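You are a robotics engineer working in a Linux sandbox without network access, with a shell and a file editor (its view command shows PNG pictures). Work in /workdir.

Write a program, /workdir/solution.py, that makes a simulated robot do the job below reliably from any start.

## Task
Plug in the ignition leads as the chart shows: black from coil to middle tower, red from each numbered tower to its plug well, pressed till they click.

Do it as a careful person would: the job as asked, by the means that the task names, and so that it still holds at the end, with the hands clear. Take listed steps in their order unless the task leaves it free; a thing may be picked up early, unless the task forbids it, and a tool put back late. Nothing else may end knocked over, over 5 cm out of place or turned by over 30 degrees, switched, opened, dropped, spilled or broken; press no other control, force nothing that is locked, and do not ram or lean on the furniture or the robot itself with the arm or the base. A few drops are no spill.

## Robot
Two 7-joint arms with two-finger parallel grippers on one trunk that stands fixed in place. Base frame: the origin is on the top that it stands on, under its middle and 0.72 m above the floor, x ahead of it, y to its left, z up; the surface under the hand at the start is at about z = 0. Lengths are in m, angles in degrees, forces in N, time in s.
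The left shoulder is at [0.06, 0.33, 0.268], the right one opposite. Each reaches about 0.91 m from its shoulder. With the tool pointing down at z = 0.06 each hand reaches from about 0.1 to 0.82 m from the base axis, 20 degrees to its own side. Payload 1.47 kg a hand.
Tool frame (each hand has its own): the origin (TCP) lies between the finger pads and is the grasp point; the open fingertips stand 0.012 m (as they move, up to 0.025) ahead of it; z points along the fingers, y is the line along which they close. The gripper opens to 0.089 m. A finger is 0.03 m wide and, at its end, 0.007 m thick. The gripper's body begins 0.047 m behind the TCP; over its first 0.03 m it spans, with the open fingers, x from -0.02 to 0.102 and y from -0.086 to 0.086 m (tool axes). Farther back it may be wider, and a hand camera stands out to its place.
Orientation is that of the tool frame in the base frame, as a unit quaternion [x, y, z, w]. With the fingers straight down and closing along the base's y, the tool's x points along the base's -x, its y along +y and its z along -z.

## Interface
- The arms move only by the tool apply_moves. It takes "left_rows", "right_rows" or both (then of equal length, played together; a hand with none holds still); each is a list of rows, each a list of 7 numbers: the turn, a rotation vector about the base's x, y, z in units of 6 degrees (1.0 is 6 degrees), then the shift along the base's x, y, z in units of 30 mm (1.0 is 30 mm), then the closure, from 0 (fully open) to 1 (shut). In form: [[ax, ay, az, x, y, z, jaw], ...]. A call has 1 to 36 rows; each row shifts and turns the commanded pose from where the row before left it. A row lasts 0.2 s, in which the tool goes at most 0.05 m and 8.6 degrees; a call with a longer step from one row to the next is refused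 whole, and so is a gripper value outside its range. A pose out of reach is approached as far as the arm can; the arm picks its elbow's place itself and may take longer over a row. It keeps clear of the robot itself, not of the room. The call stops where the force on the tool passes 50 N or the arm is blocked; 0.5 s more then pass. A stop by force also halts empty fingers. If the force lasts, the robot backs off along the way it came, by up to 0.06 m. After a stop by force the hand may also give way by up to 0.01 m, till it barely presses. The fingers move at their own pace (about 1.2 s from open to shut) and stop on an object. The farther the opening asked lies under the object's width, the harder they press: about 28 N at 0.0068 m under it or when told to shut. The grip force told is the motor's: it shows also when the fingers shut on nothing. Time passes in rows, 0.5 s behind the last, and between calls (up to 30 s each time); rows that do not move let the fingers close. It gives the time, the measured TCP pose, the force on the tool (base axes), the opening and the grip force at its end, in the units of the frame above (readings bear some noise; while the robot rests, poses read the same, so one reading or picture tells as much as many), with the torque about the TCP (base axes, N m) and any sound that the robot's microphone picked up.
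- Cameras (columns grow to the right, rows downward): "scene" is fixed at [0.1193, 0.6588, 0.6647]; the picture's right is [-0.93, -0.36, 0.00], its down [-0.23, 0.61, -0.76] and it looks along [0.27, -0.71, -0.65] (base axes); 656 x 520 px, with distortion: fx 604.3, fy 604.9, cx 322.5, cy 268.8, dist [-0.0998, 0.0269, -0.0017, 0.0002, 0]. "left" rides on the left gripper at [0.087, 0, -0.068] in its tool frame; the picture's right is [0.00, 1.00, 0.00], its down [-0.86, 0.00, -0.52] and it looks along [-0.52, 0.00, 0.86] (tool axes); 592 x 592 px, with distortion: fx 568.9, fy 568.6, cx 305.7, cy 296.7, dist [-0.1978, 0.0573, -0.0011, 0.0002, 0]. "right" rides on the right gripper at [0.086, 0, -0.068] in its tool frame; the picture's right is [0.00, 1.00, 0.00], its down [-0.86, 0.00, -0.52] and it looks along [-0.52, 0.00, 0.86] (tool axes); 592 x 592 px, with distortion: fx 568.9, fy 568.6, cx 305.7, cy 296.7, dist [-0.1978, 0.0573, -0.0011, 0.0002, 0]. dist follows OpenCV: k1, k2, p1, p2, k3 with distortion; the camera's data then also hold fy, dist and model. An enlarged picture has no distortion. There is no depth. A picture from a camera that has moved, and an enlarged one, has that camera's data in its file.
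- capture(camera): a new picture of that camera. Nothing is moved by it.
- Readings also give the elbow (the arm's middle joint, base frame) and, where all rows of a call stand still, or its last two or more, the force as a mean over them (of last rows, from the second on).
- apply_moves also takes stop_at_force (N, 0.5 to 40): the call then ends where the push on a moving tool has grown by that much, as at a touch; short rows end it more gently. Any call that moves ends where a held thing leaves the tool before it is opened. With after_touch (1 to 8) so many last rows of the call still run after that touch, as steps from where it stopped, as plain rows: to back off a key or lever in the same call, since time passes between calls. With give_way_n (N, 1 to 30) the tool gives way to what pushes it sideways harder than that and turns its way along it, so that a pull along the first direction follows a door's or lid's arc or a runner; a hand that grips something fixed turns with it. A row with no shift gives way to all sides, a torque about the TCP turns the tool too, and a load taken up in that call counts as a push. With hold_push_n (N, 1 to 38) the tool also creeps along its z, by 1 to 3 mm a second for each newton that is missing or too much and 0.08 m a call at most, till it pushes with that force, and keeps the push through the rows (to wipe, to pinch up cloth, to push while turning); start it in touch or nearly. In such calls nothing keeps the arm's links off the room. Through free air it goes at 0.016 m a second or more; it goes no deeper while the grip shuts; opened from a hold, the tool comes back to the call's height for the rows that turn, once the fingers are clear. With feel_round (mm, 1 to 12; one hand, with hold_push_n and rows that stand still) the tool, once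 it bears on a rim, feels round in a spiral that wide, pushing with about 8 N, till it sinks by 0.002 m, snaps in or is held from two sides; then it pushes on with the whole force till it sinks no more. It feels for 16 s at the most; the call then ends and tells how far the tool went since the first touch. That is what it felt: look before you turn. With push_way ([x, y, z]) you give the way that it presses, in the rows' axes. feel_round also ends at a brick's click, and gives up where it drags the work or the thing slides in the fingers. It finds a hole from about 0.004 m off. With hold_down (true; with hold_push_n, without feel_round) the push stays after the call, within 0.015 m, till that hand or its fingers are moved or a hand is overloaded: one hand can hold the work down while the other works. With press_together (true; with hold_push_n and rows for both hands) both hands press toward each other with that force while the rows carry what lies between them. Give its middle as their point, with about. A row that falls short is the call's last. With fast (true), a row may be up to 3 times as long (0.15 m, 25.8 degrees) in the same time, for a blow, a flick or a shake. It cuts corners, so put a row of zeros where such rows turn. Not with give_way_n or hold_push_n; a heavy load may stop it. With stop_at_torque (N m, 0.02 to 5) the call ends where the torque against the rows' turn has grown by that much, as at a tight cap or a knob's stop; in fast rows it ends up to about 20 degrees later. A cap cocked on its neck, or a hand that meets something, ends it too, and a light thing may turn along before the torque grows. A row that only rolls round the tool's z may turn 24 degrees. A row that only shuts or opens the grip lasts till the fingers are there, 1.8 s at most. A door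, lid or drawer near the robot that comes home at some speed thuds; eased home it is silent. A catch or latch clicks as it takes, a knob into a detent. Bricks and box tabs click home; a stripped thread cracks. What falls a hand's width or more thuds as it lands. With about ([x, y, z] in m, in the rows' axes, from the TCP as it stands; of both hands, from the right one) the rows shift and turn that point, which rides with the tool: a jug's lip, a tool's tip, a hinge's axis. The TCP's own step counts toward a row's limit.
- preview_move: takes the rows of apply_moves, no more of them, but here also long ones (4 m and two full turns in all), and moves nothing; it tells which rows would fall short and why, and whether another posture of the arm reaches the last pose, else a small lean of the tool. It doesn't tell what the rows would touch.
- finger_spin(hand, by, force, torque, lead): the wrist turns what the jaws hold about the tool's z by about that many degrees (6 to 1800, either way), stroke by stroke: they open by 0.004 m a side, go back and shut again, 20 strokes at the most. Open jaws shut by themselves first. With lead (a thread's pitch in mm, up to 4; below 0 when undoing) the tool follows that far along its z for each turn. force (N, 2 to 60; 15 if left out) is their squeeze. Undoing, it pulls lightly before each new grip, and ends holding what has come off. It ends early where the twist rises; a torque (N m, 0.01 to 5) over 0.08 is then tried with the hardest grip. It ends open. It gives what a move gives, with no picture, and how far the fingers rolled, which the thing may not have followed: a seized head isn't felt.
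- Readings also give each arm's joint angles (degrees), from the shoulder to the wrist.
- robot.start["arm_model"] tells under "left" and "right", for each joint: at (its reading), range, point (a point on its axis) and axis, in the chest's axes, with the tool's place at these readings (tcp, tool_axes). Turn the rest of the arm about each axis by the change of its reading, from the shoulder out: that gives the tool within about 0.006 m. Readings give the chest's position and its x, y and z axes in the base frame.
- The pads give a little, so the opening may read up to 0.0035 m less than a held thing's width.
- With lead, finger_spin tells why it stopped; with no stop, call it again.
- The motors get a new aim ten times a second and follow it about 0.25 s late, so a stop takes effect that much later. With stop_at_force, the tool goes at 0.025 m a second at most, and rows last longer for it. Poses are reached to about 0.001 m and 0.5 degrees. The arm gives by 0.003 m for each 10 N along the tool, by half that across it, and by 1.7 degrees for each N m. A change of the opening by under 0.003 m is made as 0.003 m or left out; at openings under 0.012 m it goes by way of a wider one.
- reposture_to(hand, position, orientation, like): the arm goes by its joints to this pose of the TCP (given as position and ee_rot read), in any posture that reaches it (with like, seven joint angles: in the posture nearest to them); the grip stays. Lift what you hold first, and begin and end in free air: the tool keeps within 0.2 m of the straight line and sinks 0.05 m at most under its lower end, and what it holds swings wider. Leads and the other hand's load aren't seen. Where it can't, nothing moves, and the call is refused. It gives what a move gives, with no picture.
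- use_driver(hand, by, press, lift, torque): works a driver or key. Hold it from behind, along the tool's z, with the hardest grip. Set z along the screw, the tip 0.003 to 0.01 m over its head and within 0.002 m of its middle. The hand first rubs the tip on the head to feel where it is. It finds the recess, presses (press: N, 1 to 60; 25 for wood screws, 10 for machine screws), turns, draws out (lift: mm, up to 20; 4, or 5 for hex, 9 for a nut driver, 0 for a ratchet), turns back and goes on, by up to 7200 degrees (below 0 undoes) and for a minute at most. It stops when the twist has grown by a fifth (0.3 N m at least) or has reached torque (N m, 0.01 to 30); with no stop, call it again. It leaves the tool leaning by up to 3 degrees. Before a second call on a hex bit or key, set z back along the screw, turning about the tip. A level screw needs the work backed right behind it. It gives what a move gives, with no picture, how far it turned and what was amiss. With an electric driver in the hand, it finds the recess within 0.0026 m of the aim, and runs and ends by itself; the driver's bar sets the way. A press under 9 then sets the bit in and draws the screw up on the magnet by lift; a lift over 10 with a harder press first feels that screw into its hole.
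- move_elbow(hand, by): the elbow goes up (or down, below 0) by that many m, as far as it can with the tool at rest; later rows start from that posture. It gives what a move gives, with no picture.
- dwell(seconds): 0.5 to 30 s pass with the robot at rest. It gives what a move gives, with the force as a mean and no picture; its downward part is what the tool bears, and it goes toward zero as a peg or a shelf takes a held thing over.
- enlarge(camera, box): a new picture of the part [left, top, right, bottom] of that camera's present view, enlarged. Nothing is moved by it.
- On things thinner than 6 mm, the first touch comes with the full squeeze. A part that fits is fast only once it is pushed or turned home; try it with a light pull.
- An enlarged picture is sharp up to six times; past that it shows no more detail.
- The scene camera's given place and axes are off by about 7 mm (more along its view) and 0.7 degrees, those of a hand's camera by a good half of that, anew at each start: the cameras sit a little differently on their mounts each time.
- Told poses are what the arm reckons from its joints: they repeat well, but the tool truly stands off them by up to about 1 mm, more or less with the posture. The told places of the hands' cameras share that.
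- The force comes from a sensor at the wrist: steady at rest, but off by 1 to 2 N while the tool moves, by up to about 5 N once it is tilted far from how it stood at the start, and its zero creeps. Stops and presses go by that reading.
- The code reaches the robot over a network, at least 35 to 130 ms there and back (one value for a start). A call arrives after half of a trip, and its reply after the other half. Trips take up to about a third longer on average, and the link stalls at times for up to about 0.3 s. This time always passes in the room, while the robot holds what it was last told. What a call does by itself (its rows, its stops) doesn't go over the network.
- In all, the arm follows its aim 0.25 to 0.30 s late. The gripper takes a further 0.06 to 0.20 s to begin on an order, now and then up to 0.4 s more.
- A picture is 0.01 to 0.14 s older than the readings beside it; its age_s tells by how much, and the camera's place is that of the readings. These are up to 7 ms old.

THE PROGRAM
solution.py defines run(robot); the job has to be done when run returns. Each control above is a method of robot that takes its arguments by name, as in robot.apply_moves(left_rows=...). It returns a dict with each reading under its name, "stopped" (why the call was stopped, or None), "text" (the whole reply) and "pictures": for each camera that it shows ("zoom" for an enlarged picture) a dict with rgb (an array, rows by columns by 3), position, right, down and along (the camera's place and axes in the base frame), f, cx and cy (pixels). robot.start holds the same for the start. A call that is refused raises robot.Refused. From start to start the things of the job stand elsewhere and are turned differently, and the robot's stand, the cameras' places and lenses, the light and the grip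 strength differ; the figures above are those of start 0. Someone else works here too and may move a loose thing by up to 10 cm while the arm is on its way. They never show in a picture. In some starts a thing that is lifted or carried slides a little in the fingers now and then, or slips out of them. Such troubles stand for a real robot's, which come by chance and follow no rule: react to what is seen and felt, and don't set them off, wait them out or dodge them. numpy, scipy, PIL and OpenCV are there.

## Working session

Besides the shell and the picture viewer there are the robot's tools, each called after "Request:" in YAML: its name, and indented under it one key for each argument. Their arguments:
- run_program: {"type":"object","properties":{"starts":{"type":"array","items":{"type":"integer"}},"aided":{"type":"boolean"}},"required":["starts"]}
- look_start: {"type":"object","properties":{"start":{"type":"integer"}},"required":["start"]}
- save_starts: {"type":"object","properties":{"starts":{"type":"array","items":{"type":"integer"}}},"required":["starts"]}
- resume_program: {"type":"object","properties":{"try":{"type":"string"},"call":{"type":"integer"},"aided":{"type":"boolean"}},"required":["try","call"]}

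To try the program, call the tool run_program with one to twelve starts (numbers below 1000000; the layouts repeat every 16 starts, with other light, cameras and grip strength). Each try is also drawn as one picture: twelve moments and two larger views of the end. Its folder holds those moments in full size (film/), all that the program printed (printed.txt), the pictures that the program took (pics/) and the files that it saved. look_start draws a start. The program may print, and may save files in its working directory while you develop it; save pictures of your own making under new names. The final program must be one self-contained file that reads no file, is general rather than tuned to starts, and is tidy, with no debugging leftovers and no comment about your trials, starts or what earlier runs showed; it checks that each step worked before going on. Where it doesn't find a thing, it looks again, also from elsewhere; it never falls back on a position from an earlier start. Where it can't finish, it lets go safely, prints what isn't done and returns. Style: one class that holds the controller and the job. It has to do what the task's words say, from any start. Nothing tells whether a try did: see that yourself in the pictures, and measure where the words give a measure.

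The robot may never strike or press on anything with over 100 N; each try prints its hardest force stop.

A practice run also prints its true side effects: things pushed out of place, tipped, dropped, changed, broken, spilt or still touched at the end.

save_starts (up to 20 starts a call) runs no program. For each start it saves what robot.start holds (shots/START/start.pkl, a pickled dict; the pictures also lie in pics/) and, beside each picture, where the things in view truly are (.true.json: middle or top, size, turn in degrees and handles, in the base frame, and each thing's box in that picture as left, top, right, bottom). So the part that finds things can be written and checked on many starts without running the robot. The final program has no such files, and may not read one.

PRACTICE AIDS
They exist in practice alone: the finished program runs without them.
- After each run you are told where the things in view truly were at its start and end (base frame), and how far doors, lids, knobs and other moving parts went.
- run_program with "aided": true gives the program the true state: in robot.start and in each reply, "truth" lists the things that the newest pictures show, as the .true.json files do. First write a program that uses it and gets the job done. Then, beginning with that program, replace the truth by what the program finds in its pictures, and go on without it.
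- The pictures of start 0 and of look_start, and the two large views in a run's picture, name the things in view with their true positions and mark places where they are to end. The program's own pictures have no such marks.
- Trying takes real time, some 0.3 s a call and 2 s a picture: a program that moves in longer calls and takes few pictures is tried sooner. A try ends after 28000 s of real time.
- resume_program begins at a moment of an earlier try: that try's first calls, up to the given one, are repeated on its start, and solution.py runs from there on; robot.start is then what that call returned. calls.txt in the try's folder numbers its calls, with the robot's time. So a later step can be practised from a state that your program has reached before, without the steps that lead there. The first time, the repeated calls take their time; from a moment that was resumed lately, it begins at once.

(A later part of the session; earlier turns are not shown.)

```bash
cd /workdir && cat src/50_take.py src/60_plug.py
```

```text
    # ------------------------------------------------------------------ taking boots

    def held_boot(self, hand):
        place, axes = self.pose(hand)
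        boot = self.held[hand]
        return Record(kind=boot.kind, place=place + axes @ boot.place, axis=axes @ boot.axis)

    def note_grip(self, hand, boot, keep=(1, 1, 1)):
        place, axes = self.pose(hand)
        self.held[hand] = Record(kind=boot.kind, place=(boot.place - place) @ axes * keep, axis=unit(boot.axis @ axes * keep))

    def check_grips(self):
        for hand in HANDS:
            if self.held[hand] and abs(self.reading[hand + "_width"] - 2 * BODY_RADIUS) > 0.0025:
                self.held[hand] = None
                self.let_go(hand)
                raise RuntimeError(f"the {hand} hand has no hold on its boot")

    def let_go(self, hand):
        """Open a little and draw the fingers off the boot."""
        self.held[hand] = None
        self.set_opening(hand, EASED_OPENING)
        self.shift(hand, self.pose(hand)[1] @ (0.045 * GRIP_SIDE - 0.02 * GRIP.axis), pace=0.012)

    def holding_pose(self, hand, place, heading, tilt=0.0):
        """The pose that puts the hand's boot at `place`, its tip swung back by `tilt` from straight down."""
        boot = self.held[hand] or GRIP
        lean = np.clip(np.degrees(np.arctan2(boot.axis[0], boot.axis[2])), 25, 58)
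        axes = self.rig.axes @ leaning(heading, lean - tilt)
        return place - axes @ boot.place, axes

    def plan_carry(self, hand, pose, onward):
        for ahead, manners in ((onward, (STRICTLY, LOOSELY)), (onward, (FREELY,)), ((), (STRICTLY, LOOSELY, FREELY))):
            routes = [self.plan(hand, self.stops_along([self.pose(hand), pose], self.other_arm(hand), *manner),
                                self.stops_along([pose, *ahead], (), *LOOSELY)) for manner in manners]
            if any(routes):
                return cheapest(routes)
        return None

    def carry(self, hand, pose, onward=()):
        """Take a held boot to a pose, if it can be in a posture from which the `onward` poses can follow."""
        plan = partial(self.plan_carry, hand, pose, onward)
        if not self.follow(hand, plan(), plan):
            self.dead_ends += 1
            raise RuntimeError(f"no way for the {hand} hand to carry its boot")

    def carry_both(self, ways):
        """Take each hand to the first pose of its way, by turns, so that the cable stays slack."""
        starts = {hand: self.pose(hand) for hand in HANDS}
        count = 1 + int(max(np.linalg.norm((ways[hand][0][0] - starts[hand][0])[:2]) for hand in HANDS) / 0.09)
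        for share in np.arange(1, count + 1) / count:
            poses = {hand: pose_between(starts[hand], ways[hand][0], share) for hand in HANDS}
            spans = {hand: np.linalg.norm(poses[hand][0] - self.pose(OTHER[hand])[0]) for hand in HANDS}
            for hand in sorted(HANDS, key=spans.get):
                self.carry(hand, poses[hand], ways[hand][int(share):])

    @staticmethod
    def grasp_pose(boot, side, twist, back=0.0):
        """The pose that grips a boot from a side, or that stands `back` from there. `twist` rolls,
        pitches and yaws the hand about the grip. The boot goes as deep in as the table allows."""
        axes = (frame_of(boot.axis, side) @ Rotation.from_rotvec(twist, degrees=True).as_matrix()
                @ frame_of(GRIP.axis, GRIP_SIDE).T)
        place = boot.place - GRIP_BACK * boot.axis - axes @ (GRIP.place - GRIP_BACK * GRIP.axis)
        lowest = min((place + (FINGER_CORNERS + [0, 0.015, 0]) * [1, way, 1] @ axes.T)[:, 2].min() for way in (1, -1))
        return place + (back - min(lowest, 0.0015)) * axes @ GRIP_SIDE, axes

    def approach(self, hand, boot, side, twists, onward):
        """Bring the open fingers before a boot, if it can be in a posture from which the `onward` poses
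        can follow; tells with which twist, or None if there is no way."""
        options = []
        for twist in twists:
            before, grasp = self.grasp_pose(boot, side, twist, 0.05), self.grasp_pose(boot, side, twist)
            lifted = grasp[0] + 0.05 * UP, grasp[1]
            stops = [self.stop(*grasp, self.other_arm(hand)), self.stop(*lifted)]
            for count in sorted({len(onward), 1, 0}, reverse=True):
                then = stops + self.stops_along([lifted, *onward[:count]], (), *LOOSELY)
                plan = partial(self.plan_travel, hand, *before, then)
                route = plan()
                if route:
                    options.append(Record(cost=route.cost + 0.03 * np.linalg.norm(twist) - 4 * count,
                                          twist=twist, route=route, plan=plan))
                    break
            if len(options) == 2:
                break
        best = cheapest(options)
        return best.twist if best and self.follow(hand, best.route, best.plan) else None

    def take(self, hand, boot, view, side, twists, onward):
        """Grip a boot that a view shows; tells whether there was a way to it."""
        self.set_opening(hand, 0.029 if boot.place[2] < 0.04 else 0.04)
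        twist = self.approach(hand, boot, side, twists, onward)
        if twist is None:
            return False
        for back, doubt in ((0.028, 0.01), (0.0, 0.002)):
            near = self.look(hand)
            boot = self.fit_boot([near], boot, view.place - boot.place, (0.003, 0.003, doubt), (5, 8))
            boot = self.fit_boot([near], boot, near.place - boot.place, (0.002, 0.002, 0.006), (3, 6))
            if boot.place[2] < BODY_RADIUS + 0.002 and abs(boot.axis[2]) < 0.1:
                boot = self.fit_boot([near], self.laid_flat(boot, near), UP, (0.002, 0.001, 0), (3, 0))
            if boot.score < LEAST_SCORE:
                self.shift(hand, 0.03 * self.pose(hand)[1] @ GRIP_SIDE)
                raise RuntimeError("the boot is not where it was seen")
            if not self.go_straight(hand, *self.grasp_pose(boot, side, twist, back), pace=0.005, stop_at_force=6):
                self.shift(hand, 0.05 * self.pose(hand)[1] @ GRIP_SIDE)
                raise RuntimeError(f"the {hand} hand did not get down to the boot")
        self.set_opening(hand, 0)
        self.note_grip(hand, boot, (1, 0, 1))
        self.check_grips()
        return True

    def crowding(self, view, boot):
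        """How much lies beside a boot, where the fingers go."""
        layers = self.layers(view)
        along, across = np.meshgrid(np.linspace(-0.034, -0.01, 9), np.outer([1, -1], [0.013, 0.016, 0.019, 0.022]))
        pixels = self.on_boots(view, boot.place[None], boot.axis[None], along.ravel(), across.ravel())
        return read_pixels(layers["red"] + layers["brass"] + 0.3 * layers["dark"], pixels).mean()

    def pick_up(self, lead):
        """Take the handiest boot of a lead off the table."""
        options, views = [], self.survey()
        self.check_rig(views)
        for view in views:
            for hand in HANDS:
                for boot in self.lying_boots(view, SOCKETS[lead[hand]].kind):
                    tries = sum(np.linalg.norm(boot.place - place) < 0.01 for place in self.tried)
                    cost = (10 * self.crowding(view, boot) - 5 * boot.score - 2 * SIDE[hand] * boot.axis[1]
                            + 5 * abs(boot.place[0] - 0.28) + 1.5 * tries)
                    options += [Record(cost=cost + 0.4 * abs(yaw), hand=hand, boot=boot, view=view, twist=(0, 0, yaw))
                                for yaw in (0, 4, -4, 10, -10, 18, -18)]
        for option in sorted(options, key=lambda option: option.cost):
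            hand = option.hand
            grasp = self.stop(*self.grasp_pose(option.boot, UP, option.twist))
            if not len(self.postures_at(hand, grasp, self.joints(hand))[0]):
                continue
            self.park(OTHER[hand])
            self.tried.append(option.boot.place)
            if self.take(hand, option.boot, option.view, UP, [option.twist],
                         [self.showing_pose(hand, lead), *self.way_to_socket(hand, lead)]):
                self.shift(hand, 0.05 * UP, pace=0.012)
                return
        raise RuntimeError("no boot of the lead lies where a hand can take it")

    def showing_place(self, hand, lead):
        """Where a hand's boot is while the lead is handed over, in front of the rig."""
        middle = self.rig.place - 0.15 * self.rig.axes[:, 1]
        middle = middle - self.rig.axes[:, 0] * (middle[1] / self.rig.axes[1, 0] + 0.11 * SIDE[hand])
        return np.r_[max(middle[0], 0.27), middle[1], 0.16]

    def showing_pose(self, hand, lead):
        shape = KINDS[SOCKETS[lead[hand]].kind]
        return self.holding_pose(hand, self.showing_place(hand, lead) + shape.sag * UP,
                                 90 - 90 * SIDE[hand], shape.showing_tilt)

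    def take_hanging(self, hand, lead):
        """Hold the lead up with the other hand, and take the boot that hangs free."""
        holder, kind = OTHER[hand], SOCKETS[lead[hand]].kind
        self.park(hand)
        if not self.is_at(holder, *self.showing_pose(holder, lead), 0.01):
            self.choose_way(holder, lead, self.showing_pose(holder, lead))
            self.carry(holder, self.showing_pose(holder, lead), self.way_to_socket(holder, lead))
        self.reading = self.robot.dwell(seconds=8)
        self.check_grips()
        boot = Record(place=self.showing_place(hand, lead), axis=-UP)
        inward = heading_of(self.pose(holder)[0] - boot.place)
        self.hanging = cable_balls(self.held_boot(holder), boot, kind, 0.03)
        for swing, distance, lean in ((-50, 0.24, 15), (-20, 0.3, 0), (40, 0.3, 20)):
            view = self.look_at(hand, boot.place, distance, inward + swing * SIDE[hand], lean)
            found = [other for other in (self.boots_around(view, kind, boot.place) if view else ())
                     if other.place[2] > 0.05 and np.linalg.norm(other.place - self.pose(holder)[0]) > 0.1]
            if found:
                boot = max(found, key=lambda other: other.score - 2 * abs(other.place[2] - boot.place[2]))
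                self.hanging = cable_balls(self.held_boot(holder), boot, kind, 0.02)
                if self.take(hand, boot, view, 0.3 * UP - turn(UP, inward)[:, 0],
                             [(roll, 0, 0) for roll in (0, 30, -30, 60, -60)], self.way_to_socket(hand, lead)):
                    return
        raise RuntimeError("the free boot is not where a hand can take it")

    def take_loose_end(self, lead):
        root = self.socket(lead["right"])
        self.survey()
        for hand in HANDS:
            self.park(OTHER[hand])
            for along, heading, lean in ((-0.2, -10, 5), (-0.1, -50, 15), (0, -20, 0)):
                target = root * [1, 1, 0] + self.rig.axes @ (along * SIDE[hand], -0.06, 0.04)
                self.look_at(hand, target, 0.33, heading * SIDE[hand], lean)
        assert False, "data"

    def lay_down(self, lead):
        """Put what the hands hold on the table in front of the rig."""
        span = KINDS[SOCKETS[lead["left"]].kind].lead_length * (0.5 if lead["right"] in self.plugged else 0.85)
        ways = {hand: [self.holding_pose(hand, self.socket(lead["right"]) * [1, 1, 0]
                                         + self.rig.axes @ (along, -0.15, 0.09), 90 - 90 * SIDE[hand], 80)]
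                for hand, along in zip(HANDS, (-span, 0)) if self.held[hand]}
        if len(ways) == 2:
            self.carry_both(ways)
        for hand, (pose,) in ways.items():
            if len(ways) == 1:
                self.carry(hand, pose)
            self.shift(hand, -0.08 * UP, pace=0.005, stop_at_force=5)
            self.let_go(hand)
    # ------------------------------------------------------------------ plugging

    def easy_headings(self, hand, name):
        """The headings that a socket allows, those first that are easy on the arm."""
        costs = {}
        for rank, heading in enumerate(SOCKETS[name].headings):
            seat = self.stop(*self.holding_pose(hand, self.socket(name), heading))
            costs[heading] = 0.3 * rank + min(self.postures_at(hand, seat, self.joints(hand))[1], default=np.inf)
        return sorted(costs, key=costs.get)

    def choose_way(self, hand, lead, *first):
        """Settle on a way to the socket that the arm can follow from its posture, by the poses `first`."""
        waits = WAITING if hand == "left" and lead["right"] not in self.plugged else [self.waiting]
        choices = [(heading, waiting) for heading in self.easy_headings(hand, lead[hand]) for waiting in waits]
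        skip = self.dead_ends % len(choices)
        for self.heading[lead[hand]], self.waiting in choices[skip:] + choices[:skip + 1]:
            poses = [self.pose(hand), *first, *self.way_to_socket(hand, lead)]
            if self.plan(hand, self.stops_along(poses, (), *LOOSELY)):
                return

    def over_socket(self, hand, name, back=0.0):
        """The pose that holds a boot upright with its tip just above its socket, or `back` from there."""
        offset = HOVER * UP - back * turn(UP, self.heading[name])[:, 0]
        place, axes = self.holding_pose(hand, self.socket(name) + self.rig.axes @ offset, self.heading[name])
        return place - KINDS[SOCKETS[name].kind].tip_length * axes @ (self.held[hand] or GRIP).axis, axes

    def way_to_socket(self, hand, lead):
        """A hand's poses from the hand-over to its socket. Boots come in low from the front, under the
        leads that are in. The left hand first waits where its camera sees the right hand's socket."""
        way = [self.over_socket(hand, lead[hand], 0.04), self.over_socket(hand, lead[hand])]
        if hand == "left" and lead["right"] not in self.plugged:
            span, (bearing, heading) = 0.48 * KINDS[SOCKETS[lead[hand]].kind].lead_length, self.waiting
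            place = self.socket(lead["right"]) + 0.075 * UP - span * self.rig.axes @ turn(UP, bearing)[:, 0]
            way.insert(0, self.holding_pose(hand, place, heading))
        return way

    def close_look(self, hand, target):
        """An enlarged view of what is around a point, or None if the camera does not face it."""
        place, axes = self.pose(hand)
        local = (target - place) @ axes - CAMERA_PLACE
        depth, lens = local @ CAMERA_LOOK, self.robot.start["pictures"][hand]
        pixel = (np.array([local[1], local @ np.cross(CAMERA_LOOK, (0, 1, 0))]) * lens["f"] / max(depth, 1e-3)
                 + [lens["cx"], lens["cy"]])
        size = min(lens["rgb"].shape[:2])
        if pixel.min() < 0 or pixel.max() > size:
            return None
        half = min(0.05 * lens["f"] / depth, size / 2 - 1)
        pixel = np.clip(pixel, half, size - 1 - half)
        return self.look(hand, np.r_[pixel - half, pixel + half].astype(int).tolist())

    def see_held(self, hand, own, side):
        """The held boot, by the hand's own view and, for its depth in the fingers, a view from the side."""
        boot = self.held_boot(hand)
        deep = own.place - boot.place
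        boot = self.fit_boot([own], boot, deep, (0.004, 0.0015, 0), (4, 0))
        if side:
            place, axes = self.pose(hand)
            self.mask_finger(side, hand, np.sign((side.place - place) @ axes[:, 1]))
            side.tip_weight = 0.8
            seen = self.fit_boot([side], boot, deep, (0.001, 0, 0.005), (0, 3))
            if seen.score > 0.45:
                return self.fit_boot([own, side], seen, deep, (0.001, 0.0005, 0.001), (1, 1))
        return boot

    def aim(self, hand, name):
        """Set the boot's tip over its socket's mouth, as both cameras see them."""
        mouth = self.socket(name)
        views = [self.close_look(side, mouth + 0.025 * UP) for side in (hand, OTHER[hand])]
        self.note_grip(hand, self.see_held(hand, *views))
        sideways, offsets = [0.1 * np.eye(3)], [0, 0, 0]
        for view in filter(None, views):
            found = self.find_mouth(view, mouth, 0.007)
            if found is not None:
                sideways.append(unit(np.cross(UP, found - view.place)))
                offsets.append(sideways[-1] @ (found - mouth))
        if len(sideways) == 1:
            self.rig_is_sure = False
            raise RuntimeError(f"the {name} is not where it was")
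        self.rig.place = self.rig.place + np.linalg.lstsq(np.vstack(sideways), offsets, rcond=None)[0]
        self.last_aim = len(views), np.array(offsets[3:]) * 1000
        self.go_straight(hand, *self.over_socket(hand, name), pace=0.004)

    def tip_showing(self, hand, name):
        """How much of a boot's tip a hand's camera sees above a socket's mouth."""
        shape, mouth = KINDS[SOCKETS[name].kind], self.socket(name)
        view = self.close_look(hand, mouth)
        toward = unit((view.place - mouth) * [1, 1, 0])
        heights, across = np.arange(-0.001, shape.tip_length, 0.0002), np.linspace(-0.002, 0.002, 5)
        points = (mouth + shape.tip_radius * toward + heights[:, None, None] * UP
                  + across[:, None] * np.cross(UP, toward))
        return 0.0002 * (np.median(self.sample(view, self.layers(view)[shape.tip], points), axis=1) > 0.5).sum()

    def tip_offset(self, hand, name):
        boot = self.held_boot(hand)
        return boot.place + KINDS[boot.kind].tip_length * boot.axis - self.socket(name)

    def enter(self, hand, name):
        """Lower the boot's tip into the mouth, feeling for it if need be; tells whether it is in."""
        self.shift(hand, -(HOVER + 0.005) * UP, pace=0.002, stop_at_force=8)
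        if self.tip_offset(hand, name)[2] > -0.002:
            self.reading = self.robot.apply_moves(**{hand + "_rows": [[0] * 6 + [1]] * 2}, hold_push_n=10,
                                                  feel_round=3.5, push_way=[0, 0, -1])
        tip = self.tip_offset(hand, name)
        return tip[2] < -0.002 and np.linalg.norm(tip[:2]) < 0.008

    def press(self, hand, name, rest, limit):
        """Press with up to `limit` newtons, giving way sideways, and ease off; tells whether it clicked."""
        upright = self.pose(hand)[1]

        def push(by):
            sideways = np.clip(0.00025 * (self.force(hand) - rest), -0.002, 0.002) * [1, 1, 0]
            self.shift(hand, sideways - by * UP, turn_between(self.pose(hand)[1], upright), pace=0.001)
            return (self.force(hand) - rest)[2]

        clicked, force = False, 0.0
        for _ in range(30):
            to_go = self.tip_offset(hand, name)[2] + KINDS[SOCKETS[name].kind].tip_length
            if clicked or force > limit or to_go < -0.004:
                break
            force = push(min(np.clip(to_go - 0.008, 0.003, 0.005), 0.0004 * (limit + 2 - force)))
            clicked = any(sound in str(self.reading.get("heard")) for sound in ("snap", "click"))
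        for _ in range(8):
            if force < 5:
                break
            force = push(-min(0.00035 * force, 0.005))
        return clicked

    def press_home(self, hand, name, rest):
        """Press a boot that stands in its socket till it clicks, taking a fresh, square grip on it
        whenever it stalls; tells whether it is home."""
        if self.press(hand, name, rest, 32):
            return True
        for higher in (0.0, 0.003):
            self.set_opening(hand, EASED_OPENING)
            shoulder = self.socket(name) + self.tip_showing(hand, name) * UP
            boot = Record(kind=SOCKETS[name].kind, place=shoulder, axis=-UP)
            place, axes = self.grasp_pose(boot, -self.rig.axes @ turn(UP, self.heading[name])[:, 0], (0, 0, 0))
            self.go_straight(hand, place + higher * UP, axes, pace=0.002, stop_at_force=8)
            self.set_opening(hand, 0)
            self.note_grip(hand, boot)
            self.check_grips()
            if self.press(hand, name, rest, 44):
                return True
        return self.tip_showing(hand, name) < 0.001

    def watch(self, hand, name):
        """Set an empty hand's camera where it sees a socket from the side."""
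        for heading in SOCKETS[name].watch:
            for distance, lean in ((0.28, 38), (0.38, 38), (0.46, 38), (0.3, 28), (0.42, 28)):
                pose = self.looking_at(self.socket(name), distance, heading_of(self.rig.axes[:, 0]) + heading, lean)
                if self.travel(hand, *pose):
                    return

    def bring_to_socket(self, hand, lead):
        name, other = lead[hand], OTHER[hand]
        self.choose_way(hand, lead)
        if self.held[other]:
            self.choose_way(other, lead)
            self.carry_both({side: self.way_to_socket(side, lead) for side in HANDS})
        else:
            self.park(other)
            self.carry(hand, self.over_socket(hand, name, 0.04), [self.over_socket(hand, name)])
        if not self.go_straight(hand, *self.over_socket(hand, name), pace=0.005, stop_at_force=10):
            raise RuntimeError(f"the {hand} hand did not get to the {name}")

    def plug(self, hand, lead):
        name = lead[hand]
        if not self.is_at(hand, *self.over_socket(hand, name), 0.02):
            self.bring_to_socket(hand, lead)
        if not self.held[OTHER[hand]]:
            self.watch(OTHER[hand], name)
        self.check_grips()
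        self.aim(hand, name)
        rest = self.force(hand)
        if not (self.enter(hand, name) and self.press_home(hand, name, rest)):
            self.shift(hand, (HOVER - self.tip_offset(hand, name)[2]) * UP, pace=0.002)
            raise RuntimeError(f"the boot did not go into the {name}")
        self.plugged.add(name)
        self.let_go(hand)
```

```bash
cd /workdir && cat src/70_job.py; cat dev.py; cat mk.py; cat build.sh; cat rep.py; cat ev.sh tr.sh
```

```text
    # ------------------------------------------------------------------ the job

    def survey(self):
        """Views of the table from above, one from each empty hand; from elsewhere after each setback."""
        x, y, height = LOOKOUTS[self.setbacks % len(LOOKOUTS)]
        views = []
        for hand in HANDS:
            pose = self.looking_at(np.array([x, y * SIDE[hand], 0]), height, 180, -31)
            if self.setbacks and not self.held[OTHER[hand]]:
                self.park(OTHER[hand])
            if not self.held[hand] and self.travel(hand, *pose):
                self.set_opening(hand, FULL_OPENING)
                views.append(self.look(hand))
        return views

    def find_rig(self):
        """Find the rig. While all its sockets are open, they also tell how the cameras sit on the hands."""
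        views = self.survey()
        for view in views:
            colours = view.colour[view.free > 0]
            self.table_colour.setdefault(view.hand, np.median(colours - colours[:, 1:2], axis=0))
        self.rig = self.spot_rig(views) or self.rig
        if not self.rig:
            raise RuntimeError("the rig is not in sight")
        empty = [hand for hand in HANDS if not self.held[hand]]
        for hand in empty:
            if OTHER[hand] in empty:
                self.park(OTHER[hand])
            for along, distance, heading, lean in RIG_VIEWS:
                target = self.rig.place + self.rig.axes @ (along * SIDE[hand], 0, 0.08)
                views.append(self.look_at(hand, target, distance, heading * SIDE[hand], lean))
        views, bare = list(filter(None, views)), not self.plugged
        rig = self.fit_rig(views, self.rig, calibrate=bare, level=not bare)
        if rig and not self.raised_ends(rig):
            rig = self.fit_rig(views, rig, calibrate=bare, level=True)
        if not rig:
            raise RuntimeError("the rig's sockets are not in sight")
        self.rig, self.rig_is_sure = rig, True

    @staticmethod
    def raised_ends(rig):
        """The hands on whose side the rig's front corner is off the table."""
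        return [hand for hand in HANDS if (rig.place + rig.axes @ (-0.2 * SIDE[hand], -0.055, 0))[2] > 0.0033]

    def ease_rig_off(self, hand):
        """Nudge an end of the rig that stands on a lead off it, toward the chart."""
        self.nudges += 1
        front = np.array([-0.16 * SIDE[hand], -0.06, 0.04])
        axes = self.rig.axes @ leaning(90, 30)
        fingertip = axes @ (-0.015, 0, 0.025)
        self.park(OTHER[hand])
        self.set_opening(hand, 0.004)
        if not self.travel(hand, self.rig.place + self.rig.axes @ front - fingertip, axes):
            raise RuntimeError(f"the {hand} hand has no way to the rig's raised end")
        self.rig_is_sure = False
        self.shift(hand, (rig_parts_distance(front) + 0.02) * self.rig.axes[:, 1], pace=0.003, stop_at_force=15)
        self.shift(hand, 0.02 * UP - 0.04 * self.rig.axes[:, 1], pace=0.012)

    def check_rig(self, views):
        rig = self.spot_rig(views)
        if rig and max(np.linalg.norm(self.socket(name, rig) - self.socket(name)) for name in SOCKETS) > 0.018:
            self.rig_is_sure = False
            raise RuntimeError("the rig has moved")

    def check_sockets(self):
        """Strike off the sockets that are seen to be open."""
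        self.survey()
        for lead in LEADS:
            for hand, name in lead.items():
                view = self.close_look(hand, self.socket(name))
                if view and self.find_mouth(view, self.socket(name), 0.004) is not None:
                    self.plugged.discard(name)

    def next_step(self, lead):
        """Do what comes next for a lead, whatever state it is in."""
        to_plug = [hand for hand in ("right", "left") if lead[hand] not in self.plugged]
        empty = [hand for hand in to_plug if not self.held[hand]]
        if not self.rig_is_sure:
            if len(to_plug) == 2 and len(empty) < 2:
                self.lay_down(lead)
            self.find_rig()
        elif self.raised_ends(self.rig) and self.nudges < 2:
            self.ease_rig_off(self.raised_ends(self.rig)[0])
        elif len(empty) == 2:
            for hand in HANDS:
                self.heading[lead[hand]] = self.easy_headings(hand, lead[hand])[0]
            self.pick_up(lead)
        elif empty and len(to_plug) == 2:
            self.take_hanging(empty[0], lead)
        elif empty:
            self.take_loose_end(lead)
        else:
            self.plug(to_plug[0], lead)

    def attempt(self, step, *arguments):
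        try:
            step(*arguments)
        except (RuntimeError, self.robot.Refused) as trouble:
            self.setbacks += 1
            print(f"Setback: {trouble}.")
        self.hanging = np.zeros((0, 4))

    def fit_lead(self, lead):
        """Work on a lead till both its boots are home, or else put it down."""
        self.setbacks, self.dead_ends, self.waiting = 0, 0, WAITING[0]
        while not self.plugged.issuperset(lead.values()) and self.setbacks < MOST_SETBACKS:
            self.attempt(self.next_step, lead)
        if any(self.held.values()):
            self.attempt(self.lay_down, lead)
        for hand in HANDS[::-1]:
            if self.held[hand]:
                self.let_go(hand)
            self.attempt(self.park, hand)

    def run(self):
        for _ in range(2):
            for lead in LEADS:
                self.fit_lead(lead)
            self.setbacks = 0
            if self.rig:
                self.attempt(self.check_sockets)
            if len(self.plugged) == len(SOCKETS):
                print("All leads are plugged in.")
                return
        print("Not plugged in:", ", ".join(name for name in SOCKETS if name not in self.plugged))


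def run(robot):
    LeadFitter(robot).run()


# ======================================================= DEV TAIL
import pickle,time,traceback
np.set_printoptions(suppress=True,linewidth=250,precision=1)
def true_boots(T):
    out=[];C=[(np.array(c),t['name']) for t in T or () if 'corners' in t and 'lead' in t['name'] for c in t['corners']]
    for t in T or ():
        if 'boot' in t['name'] and C:
            c=np.array(t['centre']); want=.032 if 'long' in t['name'] else .0232; e,n=min(C,key=lambda e:abs(np.linalg.norm(e[0]-c)-want))
            if np.linalg.norm(e-c)>.04: continue
            d=unit(c-e); k='long' if 'long' in t['name'] else 'black' if 'coil' in n else 'short'
            out.append(Record(kind=k,place=c+d*(.003 if k=='long' else .0115),axis=d))
    return out
class Spy:
    def __init__(r,robot): r.r=robot; r.start=robot.start; r.Refused=robot.Refused; r.truth=robot.start.get('truth'); r.pics=[]; r.n=0; r.f=open('log.txt','w'); r.last=robot.start; r.stack=[]
    def say(r,*a): print('%3d %5.0f'%(r.n,r.last['clock']),*a,file=r.f,flush=True)
    def __getattr__(r,name):
        def call(**k):
            try: o=getattr(r.r,name)(**k)
            except r.Refused as e: r.say('REFUSED',name,k.get('hand'),np.round(k.get('like',0)),str(e)[:60],'/'.join(r.stack)); raise
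            r.n+=1
            if name in('capture','enlarge'):
                r.truth=o.get('truth'); p=dict(o['pictures']['zoom' if name=='enlarge' else k['camera']])
                p['rgb']=cv2.imencode('.png',p['rgb'])[1]
                r.pics.append(dict(n=r.n,tag='/'.join(r.stack),cam=k['camera'],pic=p,truth=r.truth,read={a:b for a,b in r.last.items() if a not in('pictures','truth')},state=pickle.dumps({a:getattr(r.s,a) for a in('held','mount','table_colour','rig','plugged','heading')})))
            else:
                r.last=o; h=k.get('hand') or ('left' if 'left_rows' in k else 'right')
                x=[l for l in o['text'].split('\n') if not l.startswith(('left_','right_','chest','clock','left joints','right joints','truth','stops so far'))]
                r.say('  .',name[:5],h,np.array(o[h+'_position'])*1000,'F',np.array(o[h+'_wrist_force']),'w %.1f/%.1f'%(o['left_width']*1000,o['right_width']*1000),np.round(o[h+'_joint angles']).astype(int),r.stack[-1:])
                if x and 'changed by as much' not in str(x): r.say('NOTE',h,r.stack[-1:],str(x)[:230])
            return o
        return call
class Dev(LeadFitter):
    def press_home(s,hand,name,rest):
        o=super().press_home(hand,name,rest)
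        if s.robot.truth:
            t=s.tip_showing(hand,name)
            s.robot.say(' seat',name,'tip %.1f'%(t*1000),[(b.place-s.socket(name))*1000 for b in true_boots(s.robot.truth) if np.linalg.norm(b.place-s.socket(name))<.02])
        return o
    def fault(s,name,phase,hand):
        if (name,phase) in s.faults:
            s.faults.remove((name,phase)); s.robot.say('TROUBLE FAULT',name,phase,hand)
            if phase=='lay': s.lay_down([l for l in LEADS if name in l.values()][0]); raise RuntimeError('laid')
            s.set_opening(hand,.03); s.reading=s.robot.dwell(seconds=2); s.set_opening(hand,0); s.check_grips(); raise RuntimeError('fault')
    def bring_to_socket(s,hand,lead):
        s.fault(lead[hand],'wait',hand); s.fault(lead[hand],'lay',hand)
        super().bring_to_socket(hand,lead)
        s.fault(lead[hand],'over',hand); s.fault(lead[hand],'other',OTHER[hand])
    def fit_lead(s,lead):
        super().fit_lead(lead)
        assert s.plugged.issuperset(lead.values()),'lead failed'
    def spot_rig(s,views):
        o=super().spot_rig(views)
        if s.rig: s.robot.say(' spot_rig off',o and '%.1f'%(1000*max(np.linalg.norm(s.socket(n,o)-s.socket(n)) for n in SOCKETS)))
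        return o
    def see_held(s,hand,own,side):
        b=super().see_held(hand,own,side); s.robot.say(' held',s.scores[-3:],s.err(b,own.place-b.place)); return b
    scores=[]
    def err(s,b,deep):
        B=true_boots(s.robot.truth)
        if not B: return ''
        t=min(B,key=lambda t:np.linalg.norm(t.place-b.place)); F=frame_of(b.axis,deep)
        return 'err(ax,lat,deep) %s ang %s'%((b.place-t.place)@F*1000,np.degrees((b.axis-t.axis)@F)[1:])
    def fit_boot(s,views,boot,deep,*a,**k):
        b=super().fit_boot(views,boot,deep,*a,**k)
        s.scores.append(round(float(b.score),2))
        if s.robot.stack[-1] not in('lying_boots','boots_around','aim'): s.robot.say(' fit',len(views),b.kind,b.place*1000,b.axis*100,'%.2f'%b.score,s.err(b,views[-1 if 'take' in s.robot.stack else 0].place-b.place))
        return b
def traced(name):
    f=getattr(Dev,name)
    def g(s,*a,**k):
        r=s.robot; quiet=name in('lying_boots','boots_around','look_at','park','carry','fit_rig','approach','let_go','survey','tip_showing','press','check_rig','watch','bring_to_socket','enter')
        if not quiet: r.say('>',name,*[x for x in a if isinstance(x,str)])
        r.stack.append(name)
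        try: o=f(s,*a,**k)
        except RuntimeError as e:
            if not getattr(e,'said',0): r.say('TROUBLE',e,'/'.join(r.stack)); e.said=1
            raise
        finally: r.stack.pop()
        if name=='aim':
            h=a[0]; g=s.held[h]; T=[t for t in r.truth or () if 'rig' in t['name']]
            r.say(' aim',getattr(s,'last_aim',''),'grip',(g.place-GRIP.place)@frame_of(GRIP.axis,GRIP_SIDE)*1000,'piv %.1f'%np.degrees(g.axis@GRIP_SIDE),'rig',s.rig.place*1000,'%.1f'%heading_of(s.rig.axes[:,0]),T and (T[0]['centre'],T[0]['yaw']))
        elif name in('lying_boots','boots_around'): r.say(' ',name,[(b.kind,(b.place*1000).round().astype(int).tolist(),round(float(b.score),2)) for b in o])
        elif name=='fit_rig': r.say(' fit_rig',o and (o.place*1000,round(heading_of(o.axes[:,0]),2)),{h:m*1000 for h,m in s.mount.items()} if k else '')
        elif name=='look_at' and o is None: r.say(' NO LOOK',a[0],r.stack)
        elif name in('press_home','take','approach','enter','press'): r.say(' <',name,o)
        return o
    setattr(Dev,name,g)
for _n in 'find_rig enter press watch bring_to_socket check_sockets unplug survey fit_rig pick_up take_hanging take approach plug aim press_home lying_boots boots_around look_at park carry tip_showing let_go tidy take_loose lay_down check_rig check_seats take_loose_end ease_rig_off'.split():
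    if hasattr(Dev,_n): traced(_n)
def run(robot):
    r=Spy(robot); s=r.s=Dev(r); s.faults=list(FAULTS.get(tuple(np.round(robot.start['pictures']['scene']['position'],3).tolist()),())); t=time.time()
    try: s.run()
    except Exception: r.say(traceback.format_exc()); print(traceback.format_exc()[-600:])
    finally: pickle.dump(r.pics,open('log.pkl','wb')); print('plugged',len(s.plugged),'real %.0f s'%(time.time()-t))
"""mk.py '25:coil/wait,tower 3/over;...' -> builds solution.py with dev tail and faults"""
import sys,pickle,numpy as np,os
F={}
for part in filter(None,(sys.argv[1] if len(sys.argv)>1 else '').split(';')):
    n,f=part.split(':'); s=pickle.load(open('shots/%d/start.pkl'%int(n),'rb'))
    k=tuple(np.round(s['pictures']['scene']['position'],3).tolist()); assert k not in F,n
    full=lambda a:{'m':'middle tower','c':'coil'}.get(a) or {'t':'tower ','w':'well '}[a[0]]+a[1]
    F[k]=[(full(x.split('/')[0]),x.split('/')[1]) for x in f.split(',')]
open('tail.py','w').write(open('dev.py').read()+'\nFAULTS=%r\n'%F); os.system('./build.sh tail.py')
#!/bin/bash
# build.sh [tail.py]
cd /workdir; cat src/[0-9]*.py $1 > solution.py; python3 -m pyflakes solution.py 2>/dev/null | head; python3 -c "import ast;ast.parse(open('solution.py').read())"; wc -l solution.py
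import re
def rep(f,a,b,n=1):
    import glob
    p=glob.glob('/workdir/src/%s*'%f)[0]; s=open(p).read()
    assert s.count(a)>=1,('missing',a[:60]); assert n!=1 or s.count(a)==1,('many',a[:60])
    open(p,'w').write(s.replace(a,b))
def setdef(f,name,text):
    """replace method/function `name` (with its decorator) by text"""
    import glob
    p=glob.glob('/workdir/src/%s*'%f)[0]; L=open(p).read().split('\n')
    i=[k for k,l in enumerate(L) if re.match(r'(    )?def %s\('%name,l)]; assert len(i)==1,(name,i); i=i[0]
    ind=len(L[i])-len(L[i].lstrip()); j=i+1
    while j<len(L) and (not L[j].strip() or len(L[j])-len(L[j].lstrip())>ind): j+=1
    while not L[j-1].strip(): j-=1
    if L[i-1].strip().startswith('@'): i-=1
    new=text.strip('\n').split('\n') if text.strip() else []
    if not new: j+=1
    open(p,'w').write('\n'.join(L[:i]+new+L[j:]))
#!/bin/bash
# compact event list of runs
for d in /workdir/runs/$1; do echo "== $(basename $d)"; python3 - $d <<'PY'
import sys,re
out=[]
for l in open(sys.argv[1]+'/log.txt'):
    l=re.sub(' +',' ',l.strip()); p=l.split(' ',2)
    if len(p)<3 or not p[0].isdigit():
        if 'Error' in l: out.append('\n'+l)
        continue
    n,t=p[0],p[2]
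    if t.startswith('> pick_up'): out.append('\n'+n+':pick')
    elif t.startswith('> take '): out.append(t[7].upper())
    elif t.startswith('< approach') and '(0, 0, 0)' not in t: out.append(t[11:].replace(' ',''))
    elif t.startswith('> aim'): out.append('|'+n+':'+t.split(' ',3)[3].replace('tower ','t').replace('well ','w').replace('middle tower','mid'))
    elif t.startswith('aim '):
        m=re.search(r'grip \[(.*?)\] piv (\S+)',t); g=[float(x) for x in m[1].split()]
        if abs(g[0])>2 or abs(g[1])>1.5 or not -2<g[2]<6 or abs(float(m[2]))>6: out.append('grip%s/%s'%(g,m[2]))
    elif t.startswith('held'):
        m=re.search(r'deep\) \[(.*?)\]',t)
        if m and 2<max(abs(float(x)) for x in m[1].split())<20: out.append('ERR['+m[1]+']')
        if min(eval(t[5:t.index(']')+1]))<.4: out.append(t[5:t.index(']')+1])
    elif 'since the first touch' in t: out.append('feel')
    elif t.startswith('< press '): out.append('click' if 'True' in t else 'stall')
    elif t.startswith('spot_rig off'):
        if 'None' in t or float(t.split()[-1])>10: out.append(t)
    elif t.startswith('REFUSED'): out.append(n+':REF'+t[t.index('['):t.index(']')+1].replace('. ',',').replace(' ','')+t.split('/')[-1])
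    elif t.startswith(('TROUBLE','NO LOOK','> find_rig','> lay_down','> ease','> unplug','> take_loose','> check')): out.append('<'+n+' '+t[:90]+'>')
    elif t.startswith('NOTE') and "['heard: snap']" not in t: out.append('<'+n+' '+t[5:130]+'>')
print(' '.join(out))
PY
done
#!/bin/bash
# tr.sh run from to : full trace ; tr.sh run : events only
f=$(ls -d /workdir/runs/*$1 | tail -1)/log.txt
if [ -z "$2" ]; then grep -v '^ *[0-9]* *[0-9]*   \. ' $f | cut -c1-${W:-220}; else awk -v a=$2 -v b=$3 '$1>=a && $1<=b' $f | tr -s ' ' | cut -c1-${W:-170}; fi
```

```bash
cd /workdir && cat t_chk.py; echo ------; cat t_loose.py; echo ------; cat pk.py; echo -----; ls runs | tail -30
```

```text
from pk import *
ims=[]
for name in sys.argv[1:]:
    s,L=load_run(name); o=[]
    for l in L:
        if l['tag']!='check_sockets': continue
        v=at(s,l); nm=min((n for x in LEADS for h,n in x.items() if h==l['cam']),key=lambda n:np.linalg.norm(s.project(v,s.socket(n))-np.array(v.free.shape)/2))
        s.last_score=0; m=s.find_mouth(v,s.socket(nm),.004); o.append('%s%s %.2f%s'%(nm[0],nm[-1],s.last_score,'' if m is None else '!'))
        if name.endswith('017_start4'): ims.append(cv2.resize(bgr(l),(592,592)))
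    print(name,*o)
mont(ims,'v/b.png',8,0.32)
------
from pk import *
src=open('dev.py').read(); exec(src[src.index('def true_boots'):src.index('class Spy')])
np.set_printoptions(precision=0)
T={0:(.464,.315,.149),1:(.422,.245,.152),3:(.277,.066,.022),4:(.356,-.082,.098),5:(.223,-.097,.025),6:(.274,.106,.02),7:(.417,.068,.099),10:(.275,.144,.021)}
ims=[]
for n in map(int,sys.argv[1:]):
    s,L=load_run('017_start%d'%n); o=[]
    for l in L:
        if 'take_loose_end' not in l['tag']: continue
        v=at(s,l); lead=[x for x in LEADS if x['left'] not in s.plugged][0]; kind=SOCKETS[lead['left']].kind; t=np.array(T[n])
        d=v.axes[:,2]; z=.15 if kind=='black' else .04; B=s.boots_around(v,kind,v.place+d*(z-v.place[2])/d[2])
        hit=[b for b in B if np.linalg.norm(b.place-.0115*b.axis-t)<.04]
        o.append('%d:'%(len(B)-len(hit))+','.join('%.2f/%.0f'%(b.score,1000*np.linalg.norm(b.place-.0115*b.axis-t)) for b in hit))
        im=bgr(l); cv2.circle(im,tuple(np.clip(s.project(v,t),-999,999).astype(int).tolist()),60,(0,255,0),3); ims.append(im)
    print(n,' '.join(o))
    while len(ims)%8: ims.append(ims[0]*0)
mont([im for i,im in enumerate(ims) if i//8<4],'v/a.png',8,0.32)
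------
"""load a run's log.pkl"""
from off import *
def load_run(name):
    d=sorted(glob.glob('runs/*'+name))[-1]; L=pickle.load(open(d+'/log.pkl','rb')); n=int(d.split('start')[-1])
    s=LeadFitter(Fake(n if glob.glob('shots/%d'%n) else n%16))
    for l in L: l['pic']['rgb']=cv2.imdecode(l['pic']['rgb'],1)
    return s,L
def at(s,l):
    for k,v in pickle.loads(l['state']).items(): setattr(s,k,v)
    s.reading=l['read']; return s.view_of(l['cam'],l['pic'])
if __name__=='__main__':
    s,L=load_run(sys.argv[1]); sel=sys.argv[4:]; ims=[]
    for l in L:
        if any((str(l['n'])==x) if x.isdigit() else l['tag'].endswith(x) for x in sel):
            im=cv2.resize(bgr(l),(592,592)); cv2.putText(im,'%d %s'%(l['n'],l['cam']),(5,40),0,1.4,(0,255,255),3); ims.append(im)
    mont(ims,'v/a.png',int(sys.argv[2]),float(sys.argv[3]))
-----
013_start0
014_start1
014_start3
014_start5
014_start6
015_start10
015_start15
015_start18
015_start20
015_start25
015_start27
015_start28
015_start29
015_start30
015_start32
015_start7
015_start8
016_start25
017_start0
017_start1
017_start10
017_start11
017_start2
017_start25
017_start3
017_start4
017_start5
017_start6
017_start7
017_start8
```

```bash
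cd /workdir && python3 t_chk.py 015_start7 015_start8 015_start10 015_start15 015_start18 015_start20 015_start27 015_start28 015_start29 015_start30 015_start32 017_start4 017_start2 2>&1 | tail -15; python3 pk.py 016_start25 4 0.6 find_rig/survey find_rig/look_at; ./ev.sh '016*' | cut -c1-900
```

```text
015_start7 cl 0.37 t3 0.17 w3 0.64 t2 0.59 w2 0.40 t1 0.15 w1 0.36
015_start8 cl 0.29 t3 0.33 w3 0.40 t2 0.81 w2 0.35 t1 0.21 w1 0.38
015_start10 cl 0.17 t3 0.12 w3 0.65 t2 0.59 w2 0.48 t1 0.15 w1 0.46
015_start15 cl 0.35 t3 0.31 w3 0.44 t2 0.77 w2 0.33 t1 0.24 w1 0.28
015_start18 cl 0.15 mr 0.20 t3 0.19 w3 0.44 t2 0.41 w2 0.35 t1 0.21 w1 0.28
015_start20 cl 0.36 mr 0.49 w3 0.90 w2 0.86 w1 0.93
015_start27 cl 0.19 t3 0.21 w3 0.41 t2 0.73 w2 0.30 t1 0.22 w1 0.36
015_start28 cl 0.18 t3 0.21 w3 0.48 t2 0.32 w2 0.36 t1 0.12 w1 0.41
015_start29 cl 0.18 t3 0.22 w3 0.46 t2 0.13 w2 0.41 t1 0.18
015_start30 cl 0.20 mr 0.59 t3 0.22 w3 0.44 t2 0.26 w2 0.46 t1 0.19 w1 0.79
015_start32 cl 0.17 t3 0.60 w3 0.25 t2 0.29 w2 0.30 t1 0.25 w1 0.31
017_start4 cl 0.32 mr 0.43 w3 1.16! w2 0.87 w1 0.94
017_start2 cl 0.17 mr 0.16 t3 0.19 w3 0.61 t2 0.55 w2 0.51 t1 0.21 w1 0.34
== 016_start25Traceback (most recent call last):
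  File "/workdir/pk.py", line 12, in <module>
    s,L=load_run(sys.argv[1]); sel=sys.argv[4:]; ims=[]
        ~~~~~~~~^^^^^^^^^^^^^
  File "/workdir/pk.py", line 4, in load_run
    d=sorted(glob.glob('runs/*'+name))[-1]; L=pickle.load(open(d+'/log.pkl','rb')); n=int(d.split('start')[-1])
                                                          ~~~~^^^^^^^^^^^^^^^^^^^
FileNotFoundError: [Errno 2] No such file or directory: 'runs/016_start25/log.pkl'
Traceback (most recent call last):
  File "<stdin>", line 3, in <module>
FileNotFoundError: [Errno 2] No such file or directory: '/workdir/runs/016_start25/log.txt'
```

View /workdir/v/a.png

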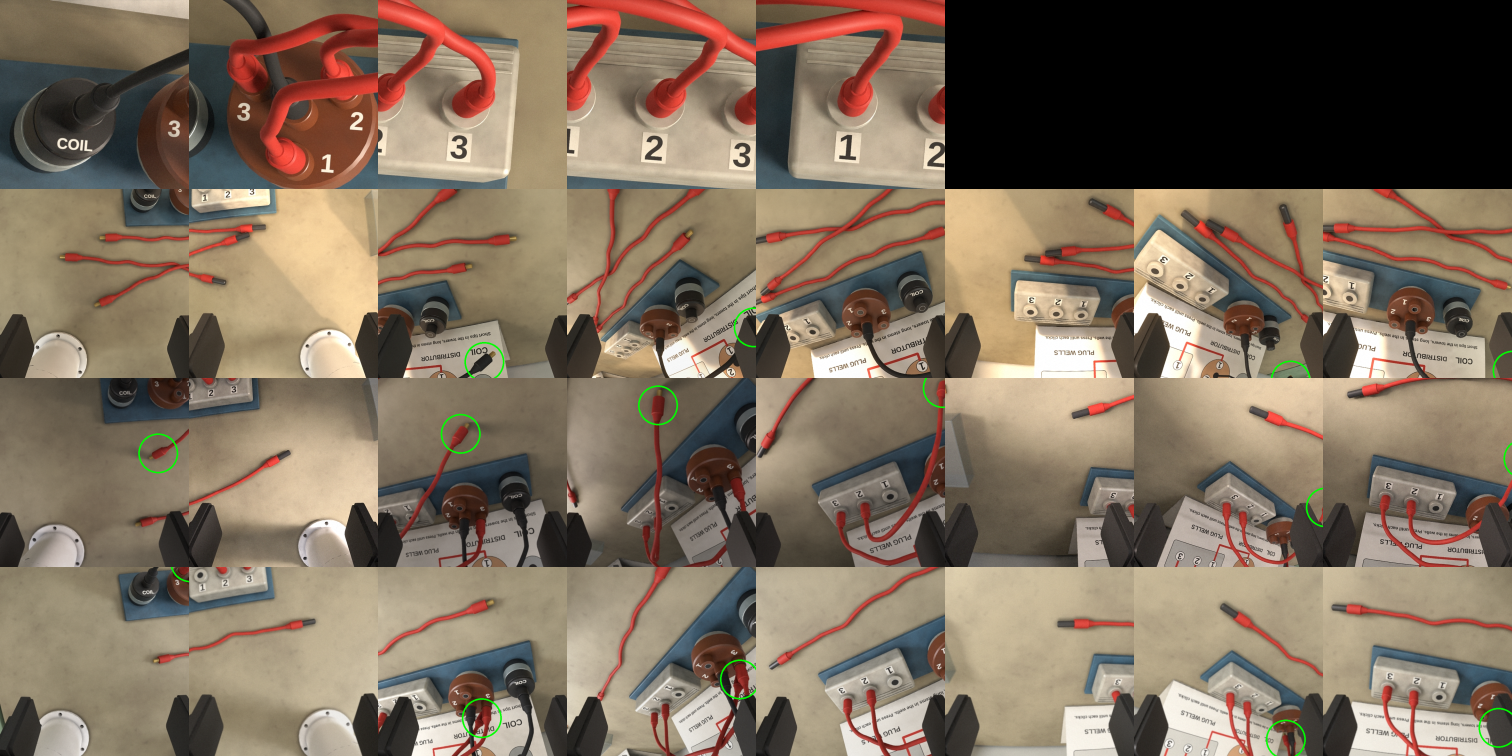

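```bash
cd /workdir && python3 pk.py 017_start25 4 0.6 find_rig/survey find_rig/look_at && python3 -c "
import cv2
im=cv2.imread('v/a.png'); cv2.imwrite('v/a.png',im[:712])"; ./ev.sh '017_start25' | cut -c1-700; ls runs/017_start25 runs/017_start25/film; ./tr.sh 017_start25 1 90 | grep -A14 -m1 'ease_rig'
```

```text
== 017_start25
<0 > find_rig> <21 > ease_rig_off left> 24:REF[-31,-42,100,160,57,14,-154.]REFUSED reposture_to left [ -31. -42. 100. 160. 57. 14. -154.] it found no way there; nothing moved ease_rig_off <29 > find_rig> <49 > ease_rig_off left> 52:REF[-31,-41,100,160,55,13,-152.]REFUSED reposture_to left [ -31. -41. 100. 160. 55. 13. -152.] it found no way there; nothing moved ease_rig_off <57 > find_rig> 
77:pick R L |113:mid click |133:coil click 
152:pick R <171 right ['carry'] ['heard: thud']> L (30,0,0) |193:w3 feel click |213:t3 feel stall click 
245:pick R L (30,0,0) |291:w2 ERR[-1.3 -2.3 7.8] <293 TROUBLE the well 2 is not where it was plug/aim> <293 > lay_down> <300 TROUBLE no way for the left hand to carry its boot lay_down/carry> <300 > lay_down> <301 TROUBLE no way for the left hand to carry its boot lay_down/carry> <301 > lay_down> <302 TROUBLE no way for the left hand to carry its boot lay_down/carry> <302 > lay_down> <303 TROUBLE no way for the left hand to carry its boot lay_down/carry> <303 > lay_down> <304 TROUBLE no way for the left hand to carry its boot lay_down/carry> <304 > lay_down> <305 TROUBLE no way for the left hand to carry its boot lay_down/carry> <305 > lay_down> <306 TROUBLE no way for the left hand to carry
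AssertionError: lead failed
runs/017_start25:
calls.txt
film
film.png
log.pkl
log.txt
pics
printed.txt
solution.py

runs/017_start25/film:
00_0s.png
01_28s.png
02_57s.png
03_79s.png
04_104s.png
05_132s.png
06_179s.png
07_225s.png
08_279s.png
09_349s.png
10_459s.png
11_550s.png
 21 35 > ease_rig_off left
 22 41 . repos right [ 299.8 -449.8 299.7] F [-0.2 -0.2 0. ] w 88.8/88.8 [ 2 -40 -25 135 -7 88 54] ['park']
 23 43 . apply left [299.8 449.7 299.5] F [-0.2 -0.3 -0.1] w 4.4/88.8 [ 5 -41 -27 135 -9 88 56] ['ease_rig_off']
 24 46 . repos left [397.9 171.4 252.6] F [-0.3 0.2 -0.3] w 4.4/88.8 [-13 -41 36 148 24 51 -49] ['ease_rig_off']
 24 46 REFUSED reposture_to left [ -31. -42. 100. 160. 57. 14. -154.] it found no way there; nothing moved ease_rig_off
 25 48 . repos left [369.6 183. 266.8] F [0. 0.3 0. ] w 4.4/88.8 [ 35 -40 -3 150 -15 54 -51] ['ease_rig_off']
 26 50 . repos left [372.2 161.7 183.8] F [ 0.3 0.3 -0.2] w 4.4/88.8 [ 79 -38 -41 154 -52 56 -54] ['ease_rig_off']
 27 52 . repos left [342. 106. 58.6] F [0. 0. 0.1] w 4.4/88.8 [129 -36 -83 156 -90 58 -55] ['ease_rig_off']
 28 56 . apply left [375.3 110.2 58.4] F [-4.8 -0.5 0.3] w 4.4/88.8 [129 -36 -88 153 -93 56 -59] ['ease_rig_off']
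 29 57 . apply left [338.6 104.8 79. ] F [-0.1 0.2 -0.3] w 4.4/88.8 [124 -36 -75 157 -86 59 -58] ['ease_rig_off']
 29 57 > find_rig
 30 61 . repos left [252.3 169.8 397.3] F [ 0.2 0. -0.4] w 4.4/88.8 [ 92 -61 -10 138 -40 98 80] ['survey']
 31 63 . apply left [252.1 169.8 397.3] F [ 0.1 0.3 -0.1] w 88.8/88.8 [ 92 -61 -10 138 -40 98 80] ['survey']
 33 65 . repos right [ 251.6 -169.7 397.6] F [-0.1 0. 0. ] w 88.8/88.8 [ 45 -62 10 142 -16 80 51] ['survey']
 34 65 spot_rig off 4.8
```

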